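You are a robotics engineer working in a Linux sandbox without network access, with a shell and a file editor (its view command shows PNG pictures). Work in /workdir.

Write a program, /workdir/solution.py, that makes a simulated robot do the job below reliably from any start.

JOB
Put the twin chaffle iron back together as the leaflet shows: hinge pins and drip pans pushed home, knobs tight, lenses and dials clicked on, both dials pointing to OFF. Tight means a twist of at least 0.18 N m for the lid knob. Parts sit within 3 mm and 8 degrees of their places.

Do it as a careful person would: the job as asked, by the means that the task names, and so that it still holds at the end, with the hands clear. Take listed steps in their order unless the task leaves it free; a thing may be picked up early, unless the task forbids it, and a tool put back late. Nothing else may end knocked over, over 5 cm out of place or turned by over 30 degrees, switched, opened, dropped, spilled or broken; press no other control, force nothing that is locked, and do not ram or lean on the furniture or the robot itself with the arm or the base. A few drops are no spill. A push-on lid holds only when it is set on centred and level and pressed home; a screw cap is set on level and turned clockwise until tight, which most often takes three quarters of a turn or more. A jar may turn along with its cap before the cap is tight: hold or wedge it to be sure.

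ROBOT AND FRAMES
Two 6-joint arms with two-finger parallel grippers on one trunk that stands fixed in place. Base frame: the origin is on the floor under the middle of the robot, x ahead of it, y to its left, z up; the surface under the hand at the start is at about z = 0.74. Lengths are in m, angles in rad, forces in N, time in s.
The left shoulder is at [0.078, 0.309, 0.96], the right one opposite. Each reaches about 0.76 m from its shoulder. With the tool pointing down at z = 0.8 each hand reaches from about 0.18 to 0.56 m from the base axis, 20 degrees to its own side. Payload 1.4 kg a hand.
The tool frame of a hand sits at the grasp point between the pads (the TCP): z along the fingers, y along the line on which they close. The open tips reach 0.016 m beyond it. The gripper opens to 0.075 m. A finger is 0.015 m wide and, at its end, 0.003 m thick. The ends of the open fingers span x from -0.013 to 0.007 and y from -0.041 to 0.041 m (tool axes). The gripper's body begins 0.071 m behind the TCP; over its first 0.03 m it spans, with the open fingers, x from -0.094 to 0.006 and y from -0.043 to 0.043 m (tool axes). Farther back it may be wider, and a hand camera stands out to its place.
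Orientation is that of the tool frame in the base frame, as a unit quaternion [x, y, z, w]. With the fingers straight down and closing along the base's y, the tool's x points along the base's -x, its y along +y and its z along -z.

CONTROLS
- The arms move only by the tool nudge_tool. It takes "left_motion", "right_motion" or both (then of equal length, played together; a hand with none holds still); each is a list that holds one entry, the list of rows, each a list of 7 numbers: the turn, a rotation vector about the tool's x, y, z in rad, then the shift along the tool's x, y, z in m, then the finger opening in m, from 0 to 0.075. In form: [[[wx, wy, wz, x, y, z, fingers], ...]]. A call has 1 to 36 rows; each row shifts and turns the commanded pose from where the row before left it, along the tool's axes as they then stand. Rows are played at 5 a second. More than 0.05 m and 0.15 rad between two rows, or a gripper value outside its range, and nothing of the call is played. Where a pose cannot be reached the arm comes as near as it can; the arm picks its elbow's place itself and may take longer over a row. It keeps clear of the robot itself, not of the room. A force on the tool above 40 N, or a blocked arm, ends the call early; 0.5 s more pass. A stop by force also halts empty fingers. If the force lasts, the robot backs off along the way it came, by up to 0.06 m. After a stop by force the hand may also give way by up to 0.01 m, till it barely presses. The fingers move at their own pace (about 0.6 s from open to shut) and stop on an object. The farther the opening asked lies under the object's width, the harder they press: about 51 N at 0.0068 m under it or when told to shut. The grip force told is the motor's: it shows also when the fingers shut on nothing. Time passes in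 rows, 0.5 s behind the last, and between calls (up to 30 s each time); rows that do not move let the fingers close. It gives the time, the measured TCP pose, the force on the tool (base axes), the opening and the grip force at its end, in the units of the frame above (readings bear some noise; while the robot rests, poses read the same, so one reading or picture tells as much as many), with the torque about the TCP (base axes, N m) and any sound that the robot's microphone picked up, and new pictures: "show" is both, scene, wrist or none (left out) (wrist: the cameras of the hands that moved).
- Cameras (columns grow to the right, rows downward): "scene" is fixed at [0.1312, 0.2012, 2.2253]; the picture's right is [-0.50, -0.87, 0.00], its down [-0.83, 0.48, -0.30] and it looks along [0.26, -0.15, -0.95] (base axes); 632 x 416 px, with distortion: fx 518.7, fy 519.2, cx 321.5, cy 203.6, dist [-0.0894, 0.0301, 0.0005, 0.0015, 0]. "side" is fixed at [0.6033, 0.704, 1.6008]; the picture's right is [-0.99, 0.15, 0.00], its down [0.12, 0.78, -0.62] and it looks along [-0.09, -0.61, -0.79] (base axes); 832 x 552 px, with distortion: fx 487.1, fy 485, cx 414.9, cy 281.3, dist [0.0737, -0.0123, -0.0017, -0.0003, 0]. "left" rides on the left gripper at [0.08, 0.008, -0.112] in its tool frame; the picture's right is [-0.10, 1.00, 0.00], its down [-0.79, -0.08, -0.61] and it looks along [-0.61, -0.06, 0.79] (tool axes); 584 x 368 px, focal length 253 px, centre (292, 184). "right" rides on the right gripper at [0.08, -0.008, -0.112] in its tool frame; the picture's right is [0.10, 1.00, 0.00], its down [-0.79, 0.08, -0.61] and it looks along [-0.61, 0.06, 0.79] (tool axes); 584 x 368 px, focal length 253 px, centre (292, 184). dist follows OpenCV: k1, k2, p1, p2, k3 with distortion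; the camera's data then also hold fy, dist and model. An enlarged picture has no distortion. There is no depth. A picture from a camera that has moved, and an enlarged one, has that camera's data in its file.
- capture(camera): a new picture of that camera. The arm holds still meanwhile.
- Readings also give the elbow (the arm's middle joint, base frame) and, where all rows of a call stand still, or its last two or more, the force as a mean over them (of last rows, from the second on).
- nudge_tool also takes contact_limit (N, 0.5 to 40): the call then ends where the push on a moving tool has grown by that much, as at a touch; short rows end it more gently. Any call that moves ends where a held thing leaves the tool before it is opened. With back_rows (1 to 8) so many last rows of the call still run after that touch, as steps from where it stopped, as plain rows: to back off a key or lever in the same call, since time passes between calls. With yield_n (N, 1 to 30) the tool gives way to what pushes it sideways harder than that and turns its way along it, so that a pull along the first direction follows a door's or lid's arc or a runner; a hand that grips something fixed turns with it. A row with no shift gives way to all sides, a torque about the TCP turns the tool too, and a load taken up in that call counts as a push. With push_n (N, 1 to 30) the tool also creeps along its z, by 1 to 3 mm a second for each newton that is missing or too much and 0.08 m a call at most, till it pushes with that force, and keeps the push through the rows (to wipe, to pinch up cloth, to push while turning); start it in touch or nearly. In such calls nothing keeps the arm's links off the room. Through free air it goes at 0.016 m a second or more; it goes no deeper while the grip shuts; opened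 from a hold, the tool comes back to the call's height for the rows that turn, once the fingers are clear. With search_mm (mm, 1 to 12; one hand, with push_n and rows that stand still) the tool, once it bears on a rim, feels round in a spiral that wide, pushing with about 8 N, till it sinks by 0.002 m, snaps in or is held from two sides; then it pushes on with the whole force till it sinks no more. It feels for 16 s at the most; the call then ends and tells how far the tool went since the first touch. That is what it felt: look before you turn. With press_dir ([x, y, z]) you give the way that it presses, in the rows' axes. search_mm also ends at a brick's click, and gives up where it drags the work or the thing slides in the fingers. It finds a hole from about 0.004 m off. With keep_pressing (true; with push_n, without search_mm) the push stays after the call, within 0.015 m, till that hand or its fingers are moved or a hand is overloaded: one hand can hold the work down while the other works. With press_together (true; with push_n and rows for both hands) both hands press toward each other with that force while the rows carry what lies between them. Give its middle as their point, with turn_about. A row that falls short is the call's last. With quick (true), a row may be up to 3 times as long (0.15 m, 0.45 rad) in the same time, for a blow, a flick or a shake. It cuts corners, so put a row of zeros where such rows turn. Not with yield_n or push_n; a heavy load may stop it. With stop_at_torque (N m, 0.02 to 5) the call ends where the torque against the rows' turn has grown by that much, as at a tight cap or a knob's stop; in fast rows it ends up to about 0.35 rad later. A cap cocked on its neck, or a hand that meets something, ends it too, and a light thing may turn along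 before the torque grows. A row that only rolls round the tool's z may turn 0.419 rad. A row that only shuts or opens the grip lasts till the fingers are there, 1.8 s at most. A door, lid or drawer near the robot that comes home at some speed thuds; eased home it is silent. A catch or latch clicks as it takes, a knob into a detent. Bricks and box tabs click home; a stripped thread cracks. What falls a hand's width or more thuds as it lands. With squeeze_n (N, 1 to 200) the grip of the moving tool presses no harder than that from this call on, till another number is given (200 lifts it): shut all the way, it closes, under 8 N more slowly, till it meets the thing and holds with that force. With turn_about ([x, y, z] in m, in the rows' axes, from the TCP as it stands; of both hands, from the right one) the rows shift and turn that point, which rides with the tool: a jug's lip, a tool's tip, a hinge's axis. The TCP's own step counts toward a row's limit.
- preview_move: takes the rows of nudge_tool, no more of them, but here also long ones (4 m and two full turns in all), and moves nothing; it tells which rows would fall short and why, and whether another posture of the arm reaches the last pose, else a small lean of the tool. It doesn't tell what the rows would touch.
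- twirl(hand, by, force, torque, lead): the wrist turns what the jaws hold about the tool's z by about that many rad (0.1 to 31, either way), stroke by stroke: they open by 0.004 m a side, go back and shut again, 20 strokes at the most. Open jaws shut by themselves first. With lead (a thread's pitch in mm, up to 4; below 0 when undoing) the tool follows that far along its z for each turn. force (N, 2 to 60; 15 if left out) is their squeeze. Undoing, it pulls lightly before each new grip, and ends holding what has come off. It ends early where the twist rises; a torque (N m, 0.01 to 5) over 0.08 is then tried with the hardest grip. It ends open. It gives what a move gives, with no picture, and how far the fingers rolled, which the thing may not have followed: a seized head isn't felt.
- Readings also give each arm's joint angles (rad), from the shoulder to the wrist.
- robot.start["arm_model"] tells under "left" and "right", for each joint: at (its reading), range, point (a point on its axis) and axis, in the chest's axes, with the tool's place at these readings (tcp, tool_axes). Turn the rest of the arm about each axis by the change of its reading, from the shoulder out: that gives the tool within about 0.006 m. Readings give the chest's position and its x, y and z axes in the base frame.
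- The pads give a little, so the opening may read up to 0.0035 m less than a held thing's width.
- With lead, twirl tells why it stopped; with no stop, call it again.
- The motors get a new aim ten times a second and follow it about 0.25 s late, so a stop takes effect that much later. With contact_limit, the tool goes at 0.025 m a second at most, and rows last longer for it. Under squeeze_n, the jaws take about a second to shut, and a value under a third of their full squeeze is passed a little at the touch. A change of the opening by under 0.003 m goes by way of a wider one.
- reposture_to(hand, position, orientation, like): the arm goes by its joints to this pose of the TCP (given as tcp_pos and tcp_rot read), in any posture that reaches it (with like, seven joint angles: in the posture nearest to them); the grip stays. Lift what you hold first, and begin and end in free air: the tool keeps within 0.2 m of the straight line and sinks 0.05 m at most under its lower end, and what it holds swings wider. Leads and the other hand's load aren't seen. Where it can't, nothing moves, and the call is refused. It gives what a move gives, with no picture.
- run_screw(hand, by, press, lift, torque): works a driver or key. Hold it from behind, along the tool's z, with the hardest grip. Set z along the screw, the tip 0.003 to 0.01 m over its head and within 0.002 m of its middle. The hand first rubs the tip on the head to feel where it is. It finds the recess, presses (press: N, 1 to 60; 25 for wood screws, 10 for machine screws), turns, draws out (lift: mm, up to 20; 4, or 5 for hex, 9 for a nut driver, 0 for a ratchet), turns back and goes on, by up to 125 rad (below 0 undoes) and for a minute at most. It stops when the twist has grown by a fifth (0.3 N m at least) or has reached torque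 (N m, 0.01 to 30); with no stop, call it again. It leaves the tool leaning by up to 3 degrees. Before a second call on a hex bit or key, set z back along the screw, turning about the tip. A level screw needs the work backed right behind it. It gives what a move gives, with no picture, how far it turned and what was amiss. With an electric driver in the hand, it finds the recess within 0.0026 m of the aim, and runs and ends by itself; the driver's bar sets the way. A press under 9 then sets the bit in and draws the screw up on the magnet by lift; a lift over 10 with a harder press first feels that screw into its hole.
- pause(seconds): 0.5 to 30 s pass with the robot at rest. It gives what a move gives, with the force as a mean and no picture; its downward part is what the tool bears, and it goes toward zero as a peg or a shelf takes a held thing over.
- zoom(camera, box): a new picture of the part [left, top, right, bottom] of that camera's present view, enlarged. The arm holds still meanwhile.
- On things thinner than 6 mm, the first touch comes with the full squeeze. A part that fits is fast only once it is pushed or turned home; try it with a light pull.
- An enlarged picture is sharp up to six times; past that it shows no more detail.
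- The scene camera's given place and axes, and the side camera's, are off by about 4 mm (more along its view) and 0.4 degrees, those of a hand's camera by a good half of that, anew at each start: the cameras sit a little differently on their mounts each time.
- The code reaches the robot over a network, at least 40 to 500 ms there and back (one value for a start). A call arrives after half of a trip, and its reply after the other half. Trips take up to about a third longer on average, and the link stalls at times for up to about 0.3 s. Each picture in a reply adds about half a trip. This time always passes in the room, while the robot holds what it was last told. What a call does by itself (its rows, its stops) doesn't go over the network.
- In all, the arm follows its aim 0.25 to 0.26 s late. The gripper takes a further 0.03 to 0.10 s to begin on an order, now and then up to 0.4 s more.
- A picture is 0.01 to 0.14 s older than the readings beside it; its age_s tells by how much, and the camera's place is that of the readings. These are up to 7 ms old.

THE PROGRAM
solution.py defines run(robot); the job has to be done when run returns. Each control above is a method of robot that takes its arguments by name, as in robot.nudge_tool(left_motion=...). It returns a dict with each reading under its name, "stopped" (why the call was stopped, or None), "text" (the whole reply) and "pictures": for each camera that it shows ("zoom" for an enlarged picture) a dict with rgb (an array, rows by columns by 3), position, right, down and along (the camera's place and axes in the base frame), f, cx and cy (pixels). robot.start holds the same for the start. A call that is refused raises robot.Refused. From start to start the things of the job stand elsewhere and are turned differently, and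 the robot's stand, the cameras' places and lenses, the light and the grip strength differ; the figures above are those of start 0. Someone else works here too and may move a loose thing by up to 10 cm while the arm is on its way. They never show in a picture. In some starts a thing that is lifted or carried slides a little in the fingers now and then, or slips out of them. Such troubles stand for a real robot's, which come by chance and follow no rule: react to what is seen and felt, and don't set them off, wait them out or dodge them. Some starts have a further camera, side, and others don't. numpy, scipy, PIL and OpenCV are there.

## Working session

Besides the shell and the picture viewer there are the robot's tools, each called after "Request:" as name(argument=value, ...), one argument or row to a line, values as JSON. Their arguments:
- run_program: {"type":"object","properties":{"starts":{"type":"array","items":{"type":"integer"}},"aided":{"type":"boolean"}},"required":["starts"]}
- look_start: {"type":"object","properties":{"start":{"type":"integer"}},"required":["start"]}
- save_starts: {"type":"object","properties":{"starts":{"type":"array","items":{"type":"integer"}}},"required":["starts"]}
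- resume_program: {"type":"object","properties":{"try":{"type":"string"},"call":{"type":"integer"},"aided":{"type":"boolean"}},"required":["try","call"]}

Start 0 reads:
time: 0.0
left_tcp_pos: [0.2847, 0.4335, 1.014]
left_tcp_rot: [-0.002, 1.0, 0.008, 0.0]
left_wrist_force: [0.5, -0.4, 0.3]
left_moment: [-0.01, -0.02, 0.0]
left_width: 0.0747
left_gripper_force: 0.2
left_joint angles: [-0.454, 0.106, 0.0, 1.578, 1.45, 1.585, -0.45]
left_elbow: [0.1072, 0.3209, 1.2235]
right_tcp_pos: [0.3179, -0.2335, 0.995]
right_tcp_rot: [-0.001, 1.0, 0.003, 0.003]
right_wrist_force: [-0.2, 0.0, -0.3]
right_moment: [0.03, -0.01, 0.04]
right_width: 0.0751
right_gripper_force: 0.2
right_joint angles: [0.215, 0.134, 0.0, 1.62, 1.379, 1.566, 0.213]
right_elbow: [0.1125, -0.2873, 1.2219]
chest position: [0.0001, -0.0, 0.9602]
chest axes: [[1.0, 0.0, 0.0], [0.0, 1.0, 0.0], [0.0, 0.0, 1.0]]
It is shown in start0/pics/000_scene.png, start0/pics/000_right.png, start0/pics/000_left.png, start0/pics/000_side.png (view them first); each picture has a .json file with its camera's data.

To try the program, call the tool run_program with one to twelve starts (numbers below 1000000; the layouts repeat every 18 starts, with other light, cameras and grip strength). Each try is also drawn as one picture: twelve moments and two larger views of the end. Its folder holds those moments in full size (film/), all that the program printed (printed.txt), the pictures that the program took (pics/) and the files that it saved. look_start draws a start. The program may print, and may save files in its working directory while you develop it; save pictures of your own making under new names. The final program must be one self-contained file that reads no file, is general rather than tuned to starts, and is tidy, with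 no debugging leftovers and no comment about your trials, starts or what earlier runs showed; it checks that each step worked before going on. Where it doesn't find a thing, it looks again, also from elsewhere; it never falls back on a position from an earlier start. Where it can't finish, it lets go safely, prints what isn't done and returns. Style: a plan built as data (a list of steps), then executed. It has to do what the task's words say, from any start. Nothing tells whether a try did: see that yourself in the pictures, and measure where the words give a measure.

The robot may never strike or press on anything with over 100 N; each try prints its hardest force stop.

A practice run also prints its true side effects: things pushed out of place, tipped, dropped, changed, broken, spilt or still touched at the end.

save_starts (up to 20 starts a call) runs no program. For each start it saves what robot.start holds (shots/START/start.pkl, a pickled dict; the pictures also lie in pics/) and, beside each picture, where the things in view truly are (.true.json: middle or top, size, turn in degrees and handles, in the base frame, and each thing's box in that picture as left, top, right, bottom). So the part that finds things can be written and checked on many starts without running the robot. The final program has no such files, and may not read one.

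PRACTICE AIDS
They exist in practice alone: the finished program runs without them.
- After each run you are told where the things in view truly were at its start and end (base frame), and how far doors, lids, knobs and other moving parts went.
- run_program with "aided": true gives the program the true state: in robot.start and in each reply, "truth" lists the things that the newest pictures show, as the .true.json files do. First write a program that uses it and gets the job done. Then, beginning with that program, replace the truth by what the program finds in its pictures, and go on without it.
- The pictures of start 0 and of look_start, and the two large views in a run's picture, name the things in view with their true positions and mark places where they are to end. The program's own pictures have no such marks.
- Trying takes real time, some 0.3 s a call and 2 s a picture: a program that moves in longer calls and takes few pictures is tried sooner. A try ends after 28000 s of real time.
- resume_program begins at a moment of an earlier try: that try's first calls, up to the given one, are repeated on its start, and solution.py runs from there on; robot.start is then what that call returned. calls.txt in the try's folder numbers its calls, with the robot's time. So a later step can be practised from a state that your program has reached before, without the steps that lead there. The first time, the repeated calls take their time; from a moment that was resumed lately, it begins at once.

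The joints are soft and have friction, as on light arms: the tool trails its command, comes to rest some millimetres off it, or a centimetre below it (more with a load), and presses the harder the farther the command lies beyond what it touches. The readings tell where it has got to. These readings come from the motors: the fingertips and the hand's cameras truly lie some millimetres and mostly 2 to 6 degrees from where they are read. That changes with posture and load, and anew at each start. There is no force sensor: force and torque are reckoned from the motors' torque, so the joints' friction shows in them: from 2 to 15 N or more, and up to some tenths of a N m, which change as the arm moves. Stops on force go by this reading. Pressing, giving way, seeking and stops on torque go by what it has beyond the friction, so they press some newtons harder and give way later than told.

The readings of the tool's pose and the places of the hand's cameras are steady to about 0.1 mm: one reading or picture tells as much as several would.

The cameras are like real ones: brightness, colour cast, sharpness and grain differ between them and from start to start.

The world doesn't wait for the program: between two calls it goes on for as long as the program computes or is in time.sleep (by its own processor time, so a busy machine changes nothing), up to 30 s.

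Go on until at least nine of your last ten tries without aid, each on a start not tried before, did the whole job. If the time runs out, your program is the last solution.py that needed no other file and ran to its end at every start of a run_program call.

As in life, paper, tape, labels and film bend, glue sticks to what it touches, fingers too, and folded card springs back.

```bash
cd /workdir; ls -laR . | head -50; nproc; free -g; python3 --version
```

```text
.:
total 16
drwxr-xr-x  4 agent agent 4096 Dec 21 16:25 .
drwxr-xr-x 22 root  root  4096 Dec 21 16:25 ..
drwxr-xr-x  2 agent agent 4096 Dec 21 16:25 pics
drwxr-xr-x  3 agent agent 4096 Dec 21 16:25 start0

./pics:
total 8
drwxr-xr-x 2 agent agent 4096 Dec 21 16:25 .
drwxr-xr-x 4 agent agent 4096 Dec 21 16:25 ..

./start0:
total 12
drwxr-xr-x 3 agent agent 4096 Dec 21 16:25 .
drwxr-xr-x 4 agent agent 4096 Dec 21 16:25 ..
drwxr-xr-x 2 agent agent 4096 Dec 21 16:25 pics

./start0/pics:
total 1648
drwxr-xr-x 2 agent agent   4096 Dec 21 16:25 .
drwxr-xr-x 3 agent agent   4096 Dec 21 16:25 ..
-rw-r--r-- 1 agent agent    198 Jan  1  1970 000_left.json
-rw-r--r-- 1 agent agent 333528 Jan  1  1970 000_left.png
-rw-r--r-- 1 agent agent    198 Jan  1  1970 000_right.json
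-rw-r--r-- 1 agent agent 304730 Jan  1  1970 000_right.png
-rw-r--r-- 1 agent agent    276 Jan  1  1970 000_scene.json
-rw-r--r-- 1 agent agent 400036 Jan  1  1970 000_scene.png
-rw-r--r-- 1 agent agent    276 Jan  1  1970 000_side.json
-rw-r--r-- 1 agent agent 615036 Jan  1  1970 000_side.png
2
               total        used        free      shared  buff/cache   available
Mem:               3           0           3           0           0           3
Swap:              0           0           0
Python 3.13.15
```

View /workdir/start0/pics/000_scene.png

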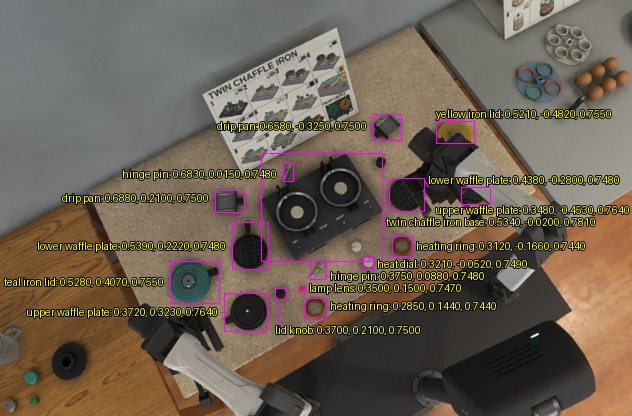

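View /workdir/start0/pics/000_side.png

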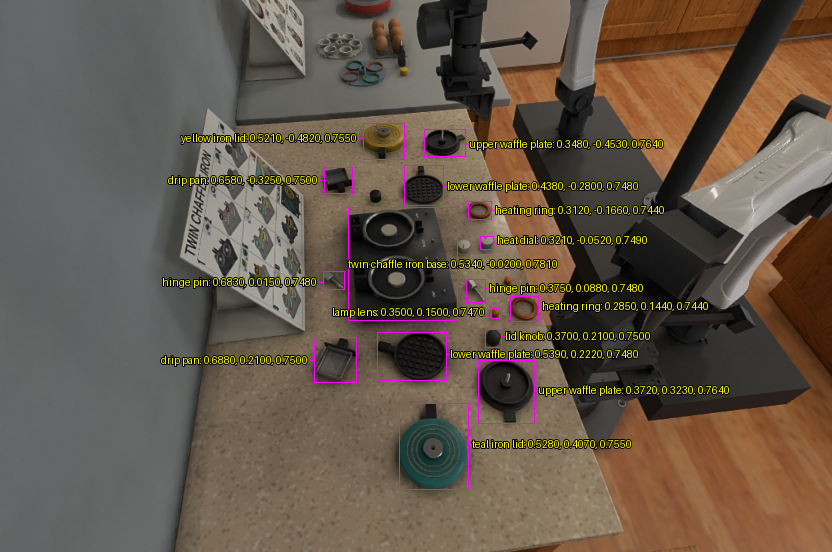

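View /workdir/start0/pics/000_left.png

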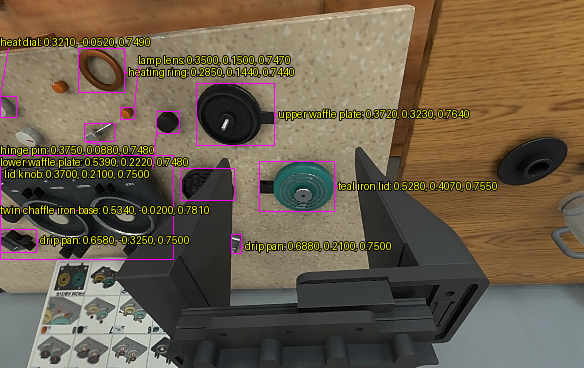

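View /workdir/start0/pics/000_right.png

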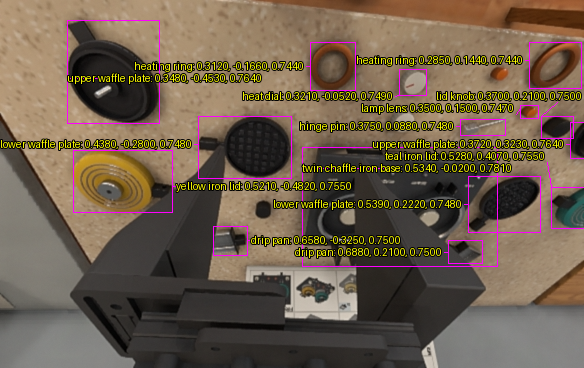

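Request:
save_starts(
  starts=[0,1,2,3,4,5,6,7,8,9,10,11,12,13,14,15,16,17],
)

```text
shots/0: start.pkl, pics/000_scene.true.json, pics/000_right.true.json, pics/000_left.true.json, pics/000_side.true.json
shots/1: start.pkl, pics/000_scene.true.json, pics/000_right.true.json, pics/000_left.true.json, pics/000_side.true.json
shots/2: start.pkl, pics/000_scene.true.json, pics/000_right.true.json, pics/000_left.true.json, pics/000_side.true.json
shots/3: start.pkl, pics/000_scene.true.json, pics/000_right.true.json, pics/000_left.true.json, pics/000_side.true.json
shots/4: start.pkl, pics/000_scene.true.json, pics/000_right.true.json, pics/000_left.true.json, pics/000_side.true.json
shots/5: start.pkl, pics/000_scene.true.json, pics/000_right.true.json, pics/000_left.true.json, pics/000_side.true.json
shots/6: start.pkl, pics/000_scene.true.json, pics/000_right.true.json, pics/000_left.true.json, pics/000_side.true.json
shots/7: start.pkl, pics/000_scene.true.json, pics/000_right.true.json, pics/000_left.true.json, pics/000_side.true.json
shots/8: start.pkl, pics/000_scene.true.json, pics/000_right.true.json, pics/000_left.true.json, pics/000_side.true.json
shots/9: start.pkl, pics/000_scene.true.json, pics/000_right.true.json, pics/000_left.true.json, pics/000_side.true.json
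shots/10: start.pkl, pics/000_scene.true.json, pics/000_right.true.json, pics/000_left.true.json, pics/000_side.true.json
shots/11: start.pkl, pics/000_scene.true.json, pics/000_right.true.json, pics/000_left.true.json, pics/000_side.true.json
shots/12: start.pkl, pics/000_scene.true.json, pics/000_right.true.json, pics/000_left.true.json, pics/000_side.true.json
shots/13: start.pkl, pics/000_scene.true.json, pics/000_right.true.json, pics/000_left.true.json, pics/000_side.true.json
shots/14: start.pkl, pics/000_scene.true.json, pics/000_right.true.json, pics/000_left.true.json, pics/000_side.true.json
shots/15: start.pkl, pics/000_scene.true.json, pics/000_right.true.json, pics/000_left.true.json, pics/000_side.true.json
shots/16: start.pkl, pics/000_scene.true.json, pics/000_right.true.json, pics/000_left.true.json, pics/000_side.true.json
shots/17: start.pkl, pics/000_scene.true.json, pics/000_right.true.json, pics/000_left.true.json, pics/000_side.true.json
```

```bash
cd /workdir; cat start0/pics/*.json; pip list 2>/dev/null
```

```text
{"position": [0.2058, 0.4396, 1.1264], "right": [0.0924, 0.9956, 0.0152], "down": [0.7873, -0.0824, 0.611], "along": [0.6096, -0.0446, -0.7914], "f": 253.0, "cx": 292.0, "cy": 184.0, "age_s": 0.125}{"position": [0.2371, -0.2421, 1.1061], "right": [-0.0999, 0.995, 0.0064], "down": [0.7839, 0.0747, 0.6165], "along": [0.6128, 0.0666, -0.7874], "f": 253.0, "cx": 292.0, "cy": 184.0, "age_s": 0.101}{"position": [0.1312, 0.2012, 2.2253], "right": [-0.5003, -0.8658, 0.0], "down": [-0.8254, 0.477, -0.3019], "along": [0.2614, -0.1511, -0.9533], "f": 518.7, "cx": 321.5, "cy": 203.6, "fy": 519.2, "dist": [-0.0894, 0.0301, 0.0005, 0.0015, 0], "model": "radial", "age_s": 0.133}{"position": [0.6033, 0.704, 1.6008], "right": [-0.9893, 0.1461, 0.0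], "down": [0.115, 0.7787, -0.6167], "along": [-0.0901, -0.6101, -0.7872], "f": 487.1, "cx": 414.9, "cy": 281.3, "fy": 485.0, "dist": [0.0737, -0.0123, -0.0017, -0.0003, 0], "model": "radial", "age_s": 0.103}
```

```bash
cd /workdir; cat > solution.py <<'EOF'
import numpy as np
from PIL import Image
def run(robot):
    def z(cam, box, name):
        r = robot.zoom(camera=cam, box=box)
        p = r["pictures"]["zoom"]
        print(name, p["rgb"].shape, {k:v for k,v in p.items() if k!='rgb'})
        Image.fromarray(p["rgb"]).save(name+".png")
        return r
    r = z("scene",[190,20,370,175],"leaf_all")
    print(r["text"])
    z("scene",[200,60,290,130],"leaf_a")
    z("scene",[270,30,360,100],"leaf_b")
    z("scene",[215,105,305,175],"leaf_c")
    z("scene",[280,75,370,145],"leaf_d")
    z("scene",[255,145,390,265],"base_top")
    z("side",[340,195,470,325],"base_side")
    z("side",[170,100,320,340],"leaf_side")
    z("side",[390,350,550,500],"lid_side")
    z("side",[450,260,550,360],"small_side")
    z("side",[300,320,450,390],"pan_side")
EOF
```

```text
(no output)
```

Request:
run_program(
  starts=[0],
  aided=true,
)

```text
start 0: the program ran to its end; ended at 6 s after 11 calls; force stops 0; side effects: none; picture: runs/002_start0/film.png
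truly, at the start (base frame, m): twin chaffle iron base middle [0.534, -0.02, 0.781], turned -90.0 degrees; heating ring middle [0.285, 0.144, 0.744], turned 142.0 degrees; lower waffle plate middle [0.539, 0.222, 0.748], turned 67.0 degrees; upper waffle plate middle [0.372, 0.323, 0.764], turned -7.0 degrees; teal iron lid middle [0.528, 0.407, 0.755], turned 173.0 degrees; hinge pin middle [0.375, 0.088, 0.748], turned 110.0 degrees; drip pan middle [0.688, 0.21, 0.75], turned -26.0 degrees; heating ring middle [0.312, -0.166, 0.744], turned 93.0 degrees; lower waffle plate middle [0.438, -0.28, 0.748], turned -4.0 degrees; upper waffle plate middle [0.348, -0.453, 0.764], turned 109.0 degrees; yellow iron lid middle [0.521, -0.482, 0.755], turned -10.0 degrees; hinge pin middle [0.683, 0.015, 0.748], turned 127.0 degrees; drip pan middle [0.658, -0.325, 0.75], turned -169.0 degrees; lid knob middle [0.37, 0.21, 0.75], turned 142.0 degrees; heat dial middle [0.321, -0.052, 0.749], turned -154.0 degrees; lamp lens middle [0.35, 0.15, 0.747], turned -93.0 degrees
truly, at the end (base frame, m): twin chaffle iron base middle [0.534, -0.02, 0.781], turned -90.0 degrees; heating ring middle [0.285, 0.144, 0.744], turned 142.0 degrees; lower waffle plate middle [0.539, 0.222, 0.748], turned 67.0 degrees; upper waffle plate middle [0.372, 0.323, 0.764], turned -7.0 degrees; teal iron lid middle [0.528, 0.407, 0.755], turned 173.0 degrees; hinge pin middle [0.375, 0.088, 0.748], turned 110.0 degrees; drip pan middle [0.688, 0.21, 0.75], turned -26.0 degrees; heating ring middle [0.312, -0.166, 0.744], turned 93.0 degrees; lower waffle plate middle [0.438, -0.28, 0.748], turned -4.0 degrees; upper waffle plate middle [0.348, -0.453, 0.764], turned 109.0 degrees; yellow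 iron lid middle [0.521, -0.482, 0.755], turned -10.0 degrees; hinge pin middle [0.683, 0.015, 0.748], turned 127.0 degrees; drip pan middle [0.658, -0.325, 0.75], turned -169.0 degrees; lid knob middle [0.37, 0.21, 0.75], turned 142.0 degrees; heat dial middle [0.321, -0.052, 0.749], turned -154.0 degrees; lamp lens middle [0.35, 0.15, 0.747], turned -93.0 degrees
rray([-0.5003, -0.8658,  0.    ]), 'down': array([-0.8254,  0.477 , -0.3019]), 'along': array([ 0.2614, -0.1511, -0.9533]), 'f': 3004.8, 'cx': 764.1, 'cy': 841.7, 'age_s': 0.125}
leaf_b (415, 632, 3) {'position': array([0.1312, 0.2012, 2.2253]), 'right': array([-0.5003, -0.8658,  0.    ]), 'down': array([-0.8254,  0.477 , -0.3019]), 'along': array([ 0.2614, -0.1511, -0.9533]), 'f': 3008.4, 'cx': 354.7, 'cy': 1017.6, 'age_s': 0.11}
leaf_c (415, 632, 3) {'position': array([0.1312, 0.2012, 2.2253]), 'right': array([-0.5003, -0.8658,  0.    ]), 'down': array([-0.8254,  0.477 , -0.3019]), 'along': array([ 0.2614, -0.1511, -0.9533]), 'f': 3044.9, 'cx': 679.5, 'cy': 582.8, 'age_s': 0.106}
leaf_d (415, 632, 3) {'position': array([0.1312, 0.2012, 2.2253]), 'right': array([-0.5003, -0.8658,  0.    ]), 'down': array([-0.8254,  0.477 , -0.3019]), 'along': array([ 0.2614, -0.1511, -0.9533]), 'f': 3041.2, 'cx': 295.6, 'cy': 758.5, 'age_s': 0.128}
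base_top (415, 632, 3) {'position': array([0.1312, 0.2012, 2.2253]), 'right': array([-0.5003, -0.8658,  0.    ]), 'down': array([-0.8254,  0.477 , -0.3019]), 'along': array([ 0.2614, -0.1511, -0.9533]), 'f': 1789.2, 'cx': 312.6, 'cy': 202.7, 'age_s': 0.124}
base_side (550, 832, 3) {'position': array([0.6033, 0.704 , 1.6008]), 'right': array([-0.9893,  0.1461,  0.    ]), 'down': array([ 0.115 ,  0.7787, -0.6167]), 'along': array([-0.0901, -0.6101, -0.7872]), 'f': 2057.8, 'cx': 457.5, 'cy': 364.8, 'age_s': 0.126}
leaf_side (550, 832, 3) {'position': array([0.6033, 0.704 , 1.6008]), 'right': array([-0.9893,  0.1461,  0.    ]), 'down': array([ 0.115 ,  0.7787, -0.6167]), 'along': array([-0.0901, -0.6101, -0.7872]), 'f': 1125.0, 'cx': 801.7, 'cy': 414.5, 'age_s': 0.128}
lid_side (550, 832, 3) {'position': array([0.6033, 0.704 , 1.6008]), 'right': array([-0.9893,  0.1461,  0.    ]), 'down': array([ 0.115 ,  0.7787, -0.6167]), 'along': array([-0.0901, -0.6101, -0.7872]), 'f': 1806.6, 'cx': 212.9, 'cy': -254.8, 'age_s': 0.116}
small_side (550, 832, 3) {'position': array([0.6033, 0.704 , 1.6008]), 'right': array([-0.9893,  0.1461,  0.    ]), 'down': array([ 0.115 ,  0.7787, -0.6167]), 'along': array([-0.0901, -0.6101, -0.7872]), 'f': 2672.5, 'cx': -48.7, 'cy': 117.3, 'age_s': 0.128}
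pan_side (550, 832, 3) {'position': array([0.6033, 0.704 , 1.6008]), 'right': array([-0.9893,  0.1461,  0.    ]), 'down': array([ 0.115 ,  0.7787, -0.6167]), 'along': array([-0.0901, -0.6101, -0.7872]), 'f': 2710.5, 'cx': 636.6, 'cy': -135.8, 'age_s': 0.12}
```

```bash
cd /workdir; ls -R runs/002_start0; cat runs/002_start0/calls.txt; head -c 5000 runs/002_start0/printed.txt
```

```text
runs/002_start0:
base_side.png
base_top.png
calls.txt
film
film.png
leaf_a.png
leaf_all.png
leaf_b.png
leaf_c.png
leaf_d.png
leaf_side.png
lid_side.png
pan_side.png
pics
printed.txt
small_side.png
solution.py

runs/002_start0/film:
00_0s.png
01_0s.png
02_0s.png
03_6s.png
04_6s.png
05_6s.png
06_6s.png
07_6s.png
08_6s.png
09_6s.png
10_6s.png
11_6s.png

runs/002_start0/pics:
000_left.json
000_left.png
000_right.json
000_right.png
000_scene.json
000_scene.png
000_side.json
000_side.png
001_zoom.json
001_zoom.png
002_zoom.json
002_zoom.png
003_zoom.json
003_zoom.png
004_zoom.json
004_zoom.png
005_zoom.json
005_zoom.png
006_zoom.json
006_zoom.png
007_zoom.json
007_zoom.png
008_zoom.json
008_zoom.png
009_zoom.json
009_zoom.png
010_zoom.json
010_zoom.png
012_zoom.json
012_zoom.png
1 0.2 s zoom
2 0.8 s zoom
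3 1.3 s zoom
4 1.8 s zoom
5 2.3 s zoom
6 2.7 s zoom
7 3.2 s zoom
8 3.9 s zoom
9 4.6 s zoom
10 5.4 s zoom
11 6.0 s zoom
leaf_all (415, 632, 3) {'position': array([0.1312, 0.2012, 2.2253]), 'right': array([-0.5003, -0.8658,  0.    ]), 'down': array([-0.8254,  0.477 , -0.3019]), 'along': array([ 0.2614, -0.1511, -0.9533]), 'f': 1360.8, 'cx': 427.4, 'cy': 489.9, 'age_s': 0.113}
2.62 times; it has an f, cx and cy of its own
leaf_a (415, 632, 3) {'position': array([0.1312, 0.2012, 2.2253]), 'right': array([-0.5003, -0.8658,  0.    ]), 'down': array([-0.8254,  0.477 , -0.3019]), 'along': array([ 0.2614, -0.1511, -0.9533]), 'f': 3004.8, 'cx': 764.1, 'cy': 841.7, 'age_s': 0.125}
leaf_b (415, 632, 3) {'position': array([0.1312, 0.2012, 2.2253]), 'right': array([-0.5003, -0.8658,  0.    ]), 'down': array([-0.8254,  0.477 , -0.3019]), 'along': array([ 0.2614, -0.1511, -0.9533]), 'f': 3008.4, 'cx': 354.7, 'cy': 1017.6, 'age_s': 0.11}
leaf_c (415, 632, 3) {'position': array([0.1312, 0.2012, 2.2253]), 'right': array([-0.5003, -0.8658,  0.    ]), 'down': array([-0.8254,  0.477 , -0.3019]), 'along': array([ 0.2614, -0.1511, -0.9533]), 'f': 3044.9, 'cx': 679.5, 'cy': 582.8, 'age_s': 0.106}
leaf_d (415, 632, 3) {'position': array([0.1312, 0.2012, 2.2253]), 'right': array([-0.5003, -0.8658,  0.    ]), 'down': array([-0.8254,  0.477 , -0.3019]), 'along': array([ 0.2614, -0.1511, -0.9533]), 'f': 3041.2, 'cx': 295.6, 'cy': 758.5, 'age_s': 0.128}
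base_top (415, 632, 3) {'position': array([0.1312, 0.2012, 2.2253]), 'right': array([-0.5003, -0.8658,  0.    ]), 'down': array([-0.8254,  0.477 , -0.3019]), 'along': array([ 0.2614, -0.1511, -0.9533]), 'f': 1789.2, 'cx': 312.6, 'cy': 202.7, 'age_s': 0.124}
base_side (550, 832, 3) {'position': array([0.6033, 0.704 , 1.6008]), 'right': array([-0.9893,  0.1461,  0.    ]), 'down': array([ 0.115 ,  0.7787, -0.6167]), 'along': array([-0.0901, -0.6101, -0.7872]), 'f': 2057.8, 'cx': 457.5, 'cy': 364.8, 'age_s': 0.126}
leaf_side (550, 832, 3) {'position': array([0.6033, 0.704 , 1.6008]), 'right': array([-0.9893,  0.1461,  0.    ]), 'down': array([ 0.115 ,  0.7787, -0.6167]), 'along': array([-0.0901, -0.6101, -0.7872]), 'f': 1125.0, 'cx': 801.7, 'cy': 414.5, 'age_s': 0.128}
lid_side (550, 832, 3) {'position': array([0.6033, 0.704 , 1.6008]), 'right': array([-0.9893,  0.1461,  0.    ]), 'down': array([ 0.115 ,  0.7787, -0.6167]), 'along': array([-0.0901, -0.6101, -0.7872]), 'f': 1806.6, 'cx': 212.9, 'cy': -254.8, 'age_s': 0.116}
small_side (550, 832, 3) {'position': array([0.6033, 0.704 , 1.6008]), 'right': array([-0.9893,  0.1461,  0.    ]), 'down': array([ 0.115 ,  0.7787, -0.6167]), 'along': array([-0.0901, -0.6101, -0.7872]), 'f': 2672.5, 'cx': -48.7, 'cy': 117.3, 'age_s': 0.128}
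pan_side (550, 832, 3) {'position': array([0.6033, 0.704 , 1.6008]), 'right': array([-0.9893,  0.1461,  0.    ]), 'down': array([ 0.115 ,  0.7787, -0.6167]), 'along': array([-0.0901, -0.6101, -0.7872]), 'f': 2710.5, 'cx': 636.6, 'cy': -135.8, 'age_s': 0.12}
```

View /workdir/runs/002_start0/film.png

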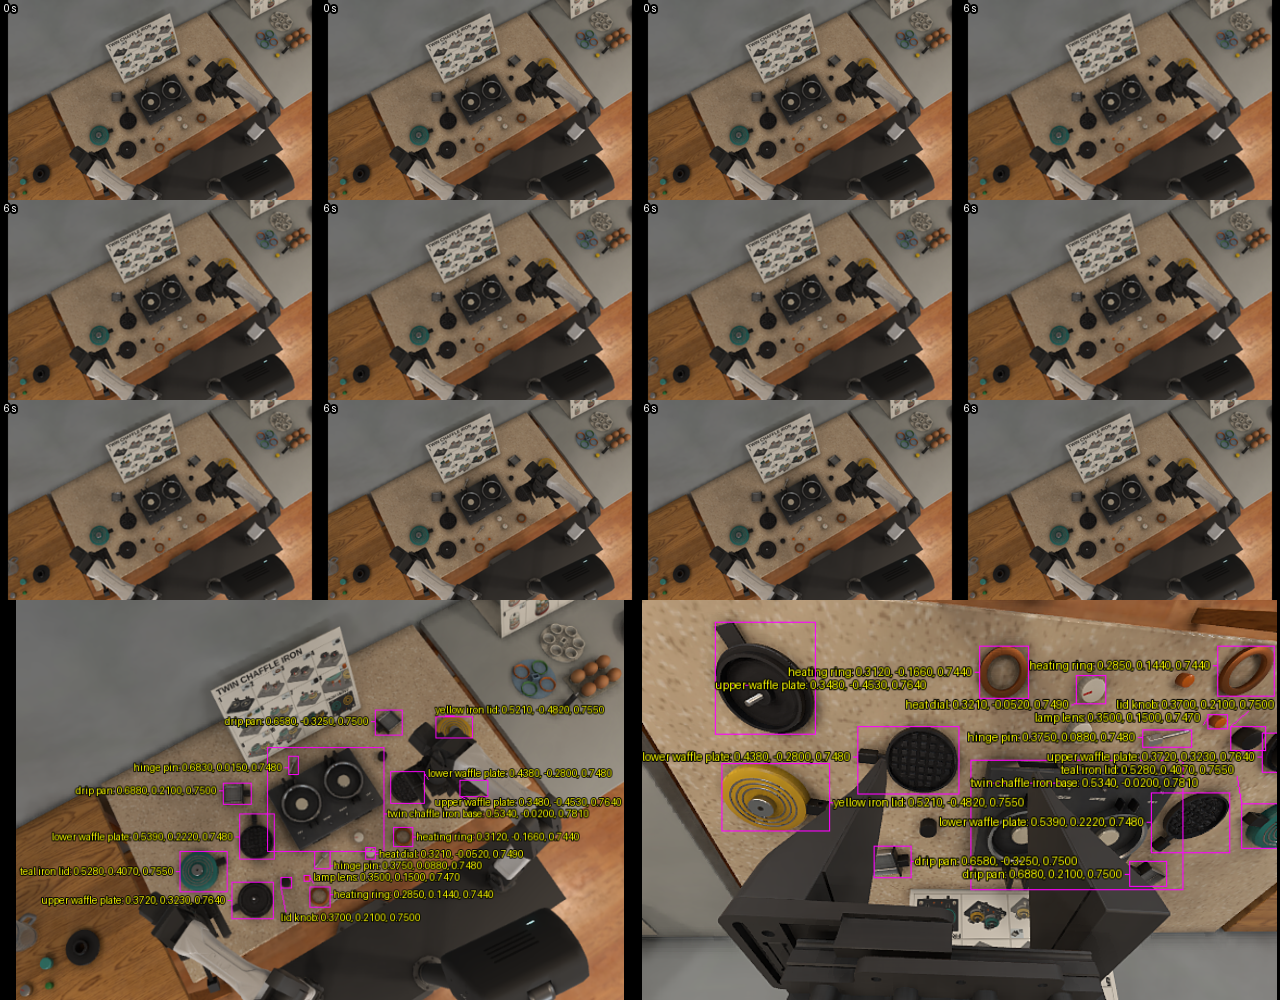

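```bash
cd /workdir/runs/002_start0; python3 -c "
from PIL import Image
ims=[Image.open(f'leaf_{c}.png') for c in 'abcd']
W,H=ims[0].size
o=Image.new('RGB',(2*W,2*H))
for i,m in enumerate(ims): o.paste(m,((i%2)*W,(i//2)*H))
o.save('/tmp/leaf.png')
"
```

```text
(no output)
```

View /tmp/leaf.png

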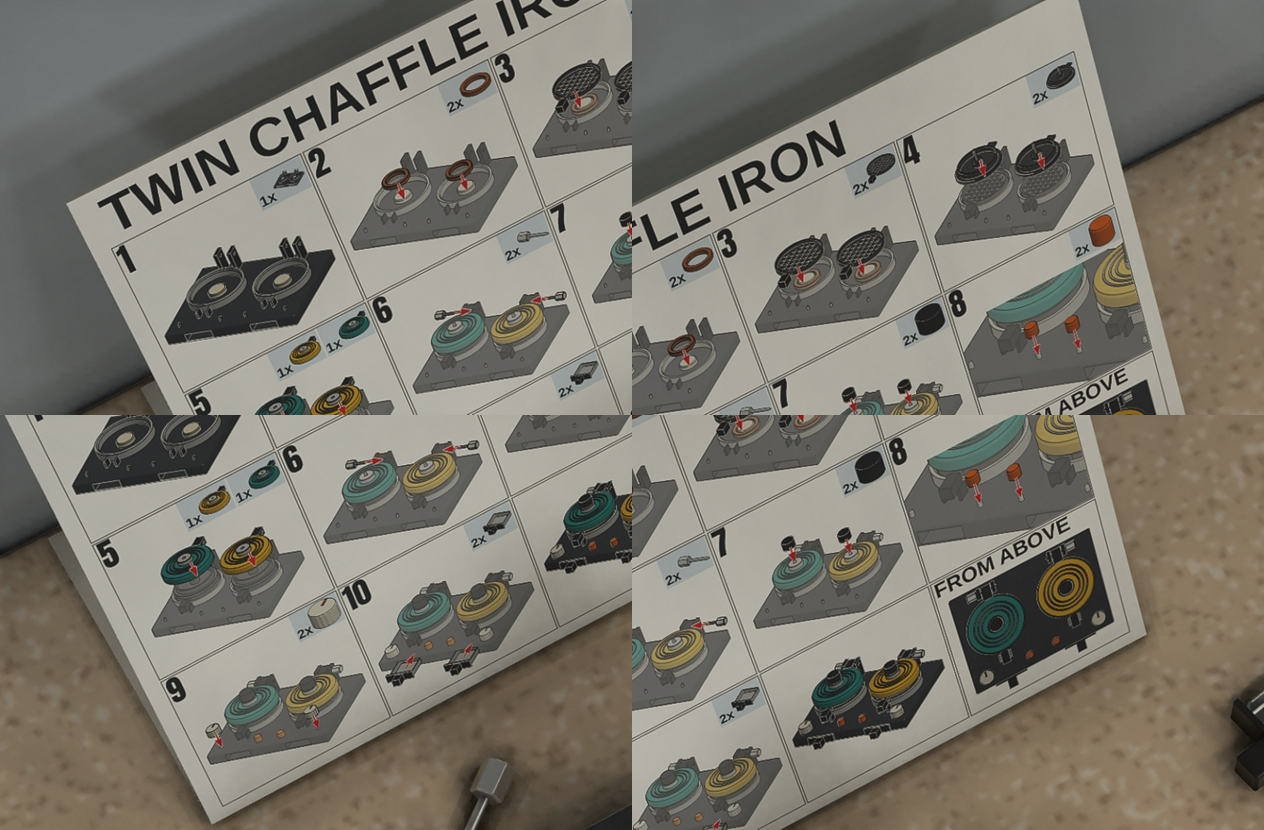

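View /workdir/runs/002_start0/base_side.png

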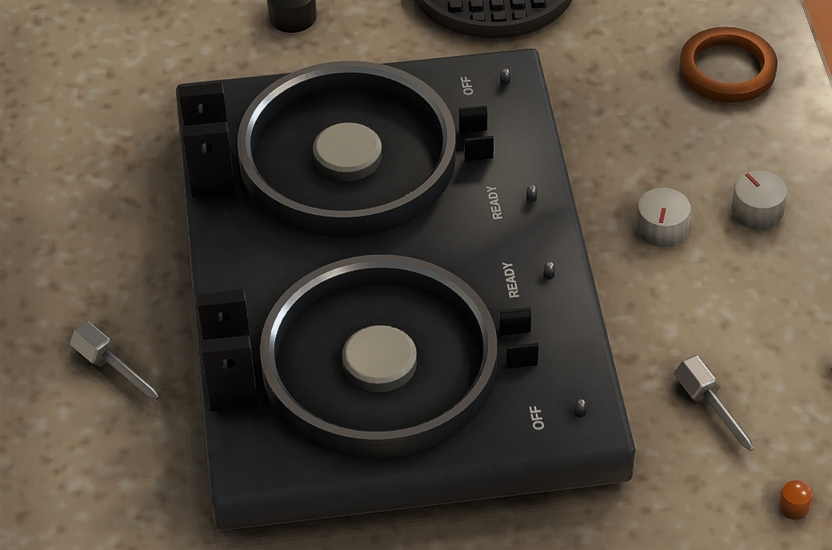

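View /workdir/runs/002_start0/base_top.png

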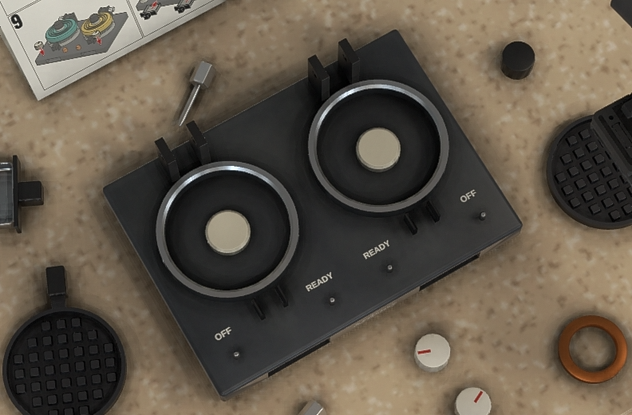

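```bash
cd /workdir; python3 -c "
import pickle
from PIL import Image
for part,rng in enumerate([range(0,6),range(6,12),range(12,18)]):
    o=Image.new('RGB',(632*3,416*2))
    for i,s in enumerate(rng):
        d=pickle.load(open(f'shots/{s}/start.pkl','rb'))
        o.paste(Image.fromarray(d['pictures']['scene']['rgb']),((i%3)*632,(i//3)*416))
        print(s,list(d['pictures']),d['left_tcp_pos'],d['right_tcp_pos'],d['chest position'],d['pictures']['scene']['position'],d['pictures']['scene']['f'],d['pictures']['scene']['rgb'].shape,d['pictures']['left']['f'],d['pictures']['left']['rgb'].shape)
    o.save(f'/tmp/m{part}.png')
"
```

```text
0 ['scene', 'right', 'left', 'side'] [0.2847, 0.4335, 1.014] [0.3179, -0.2335, 0.995] [0.0001, -0.0, 0.9602] [0.1312 0.2012 2.2253] 518.7 (416, 632, 3) 253.0 (368, 584, 3)
1 ['scene', 'right', 'left', 'side'] [0.2922, 0.4193, 0.9688] [0.302, -0.2537, 0.9713] [0.0002, 0.0, 0.9599] [ 0.3779 -0.1183  1.9751] 513.8 (416, 632, 3) 253.0 (368, 584, 3)
2 ['scene', 'right', 'left', 'side'] [0.2901, 0.4222, 0.9705] [0.2298, -0.4962, 0.9715] [0.0001, -0.0001, 0.96] [0.2543 0.2327 1.8654] 384.6 (416, 632, 3) 253.0 (368, 584, 3)
3 ['scene', 'right', 'left', 'side'] [0.2513, 0.4771, 0.9719] [0.3153, -0.1091, 0.973] [0.0001, 0.0001, 0.9601] [5.9390e-01 4.0000e-04 1.9999e+00] 431.3 (416, 632, 3) 253.0 (368, 584, 3)
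4 ['scene', 'right', 'left', 'side'] [0.2778, 0.4425, 1.0183] [0.2938, -0.1584, 0.9732] [0.0002, 0.0001, 0.96] [ 0.5541 -0.1018  1.9203] 360.5 (416, 632, 3) 253.0 (368, 584, 3)
5 ['scene', 'right', 'left', 'side'] [0.2777, 0.4407, 0.9707] [0.3014, -0.1411, 0.972] [-0.0, 0.0002, 0.9599] [ 0.2331 -0.1284  1.9356] 388.1 (416, 632, 3) 253.0 (368, 584, 3)
6 ['scene', 'right', 'left', 'side'] [0.2645, 0.0761, 0.9719] [0.3244, -0.2236, 0.9986] [-0.0001, -0.0001, 0.9598] [ 0.2211 -0.3802  1.8915] 320.2 (416, 632, 3) 253.0 (368, 584, 3)
7 ['scene', 'right', 'left', 'side'] [0.2983, 0.4036, 0.9698] [0.3448, -0.3217, 0.9719] [-0.0, -0.0, 0.96] [ 0.2432 -0.0255  1.902 ] 455.2 (416, 632, 3) 253.0 (368, 584, 3)
8 ['scene', 'right', 'left', 'side'] [0.2718, 0.0009, 0.9748] [0.2691, -0.287, 1.025] [0.0001, -0.0001, 0.96] [ 0.6931 -0.3215  1.924 ] 472.2 (416, 632, 3) 253.0 (368, 584, 3)
9 ['scene', 'right', 'left', 'side'] [0.2659, 0.0596, 0.9954] [0.3423, -0.1968, 0.9716] [-0.0, 0.0001, 0.9599] [ 0.7253 -0.1128  1.9504] 455.0 (416, 632, 3) 253.0 (368, 584, 3)
10 ['scene', 'right', 'left', 'side'] [0.2635, 0.0684, 1.0133] [0.3188, -0.2326, 0.9983] [-0.0, 0.0001, 0.96] [ 0.6694 -0.0982  1.9447] 488.4 (416, 632, 3) 253.0 (368, 584, 3)
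11 ['scene', 'right', 'left', 'side'] [0.2828, 0.4347, 0.9713] [0.3432, -0.2514, 0.9718] [-0.0001, 0.0, 0.96] [0.1689 0.1086 1.894 ] 502.9 (416, 632, 3) 253.0 (368, 584, 3)
12 ['scene', 'right', 'left', 'side'] [0.2741, 0.4472, 0.971] [0.2814, -0.1792, 1.0057] [0.0, -0.0, 0.96] [0.0918 0.2017 2.207 ] 518.7 (416, 632, 3) 253.0 (368, 584, 3)
13 ['scene', 'right', 'left', 'side'] [0.3352, 0.2106, 0.9726] [0.3104, -0.1303, 0.9745] [0.0, -0.0001, 0.9601] [ 0.8135 -0.014   2.2698] 518.7 (416, 632, 3) 253.0 (368, 584, 3)
14 ['scene', 'right', 'left', 'side'] [0.2973, 0.4017, 0.9697] [0.2742, -0.1896, 1.0235] [0.0001, 0.0001, 0.9601] [ 0.2628 -0.1828  1.9281] 394.6 (416, 632, 3) 253.0 (368, 584, 3)
15 ['scene', 'right', 'left', 'side'] [0.2561, 0.0994, 1.0071] [0.294, -0.1545, 0.9713] [0.0001, -0.0, 0.9599] [0.6306 0.3974 1.9033] 349.8 (416, 632, 3) 253.0 (368, 584, 3)
16 ['scene', 'right', 'left', 'side'] [0.2729, 0.4522, 0.9704] [0.2524, -0.4723, 1.0212] [-0.0001, -0.0, 0.9599] [0.1688 0.0934 1.8961] 437.6 (416, 632, 3) 253.0 (368, 584, 3)
17 ['scene', 'right', 'left', 'side'] [0.2953, 0.4083, 0.9684] [0.3097, -0.2435, 0.9715] [0.0001, 0.0001, 0.9601] [0.7408 0.0416 1.8956] 484.6 (416, 632, 3) 253.0 (368, 584, 3)
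```

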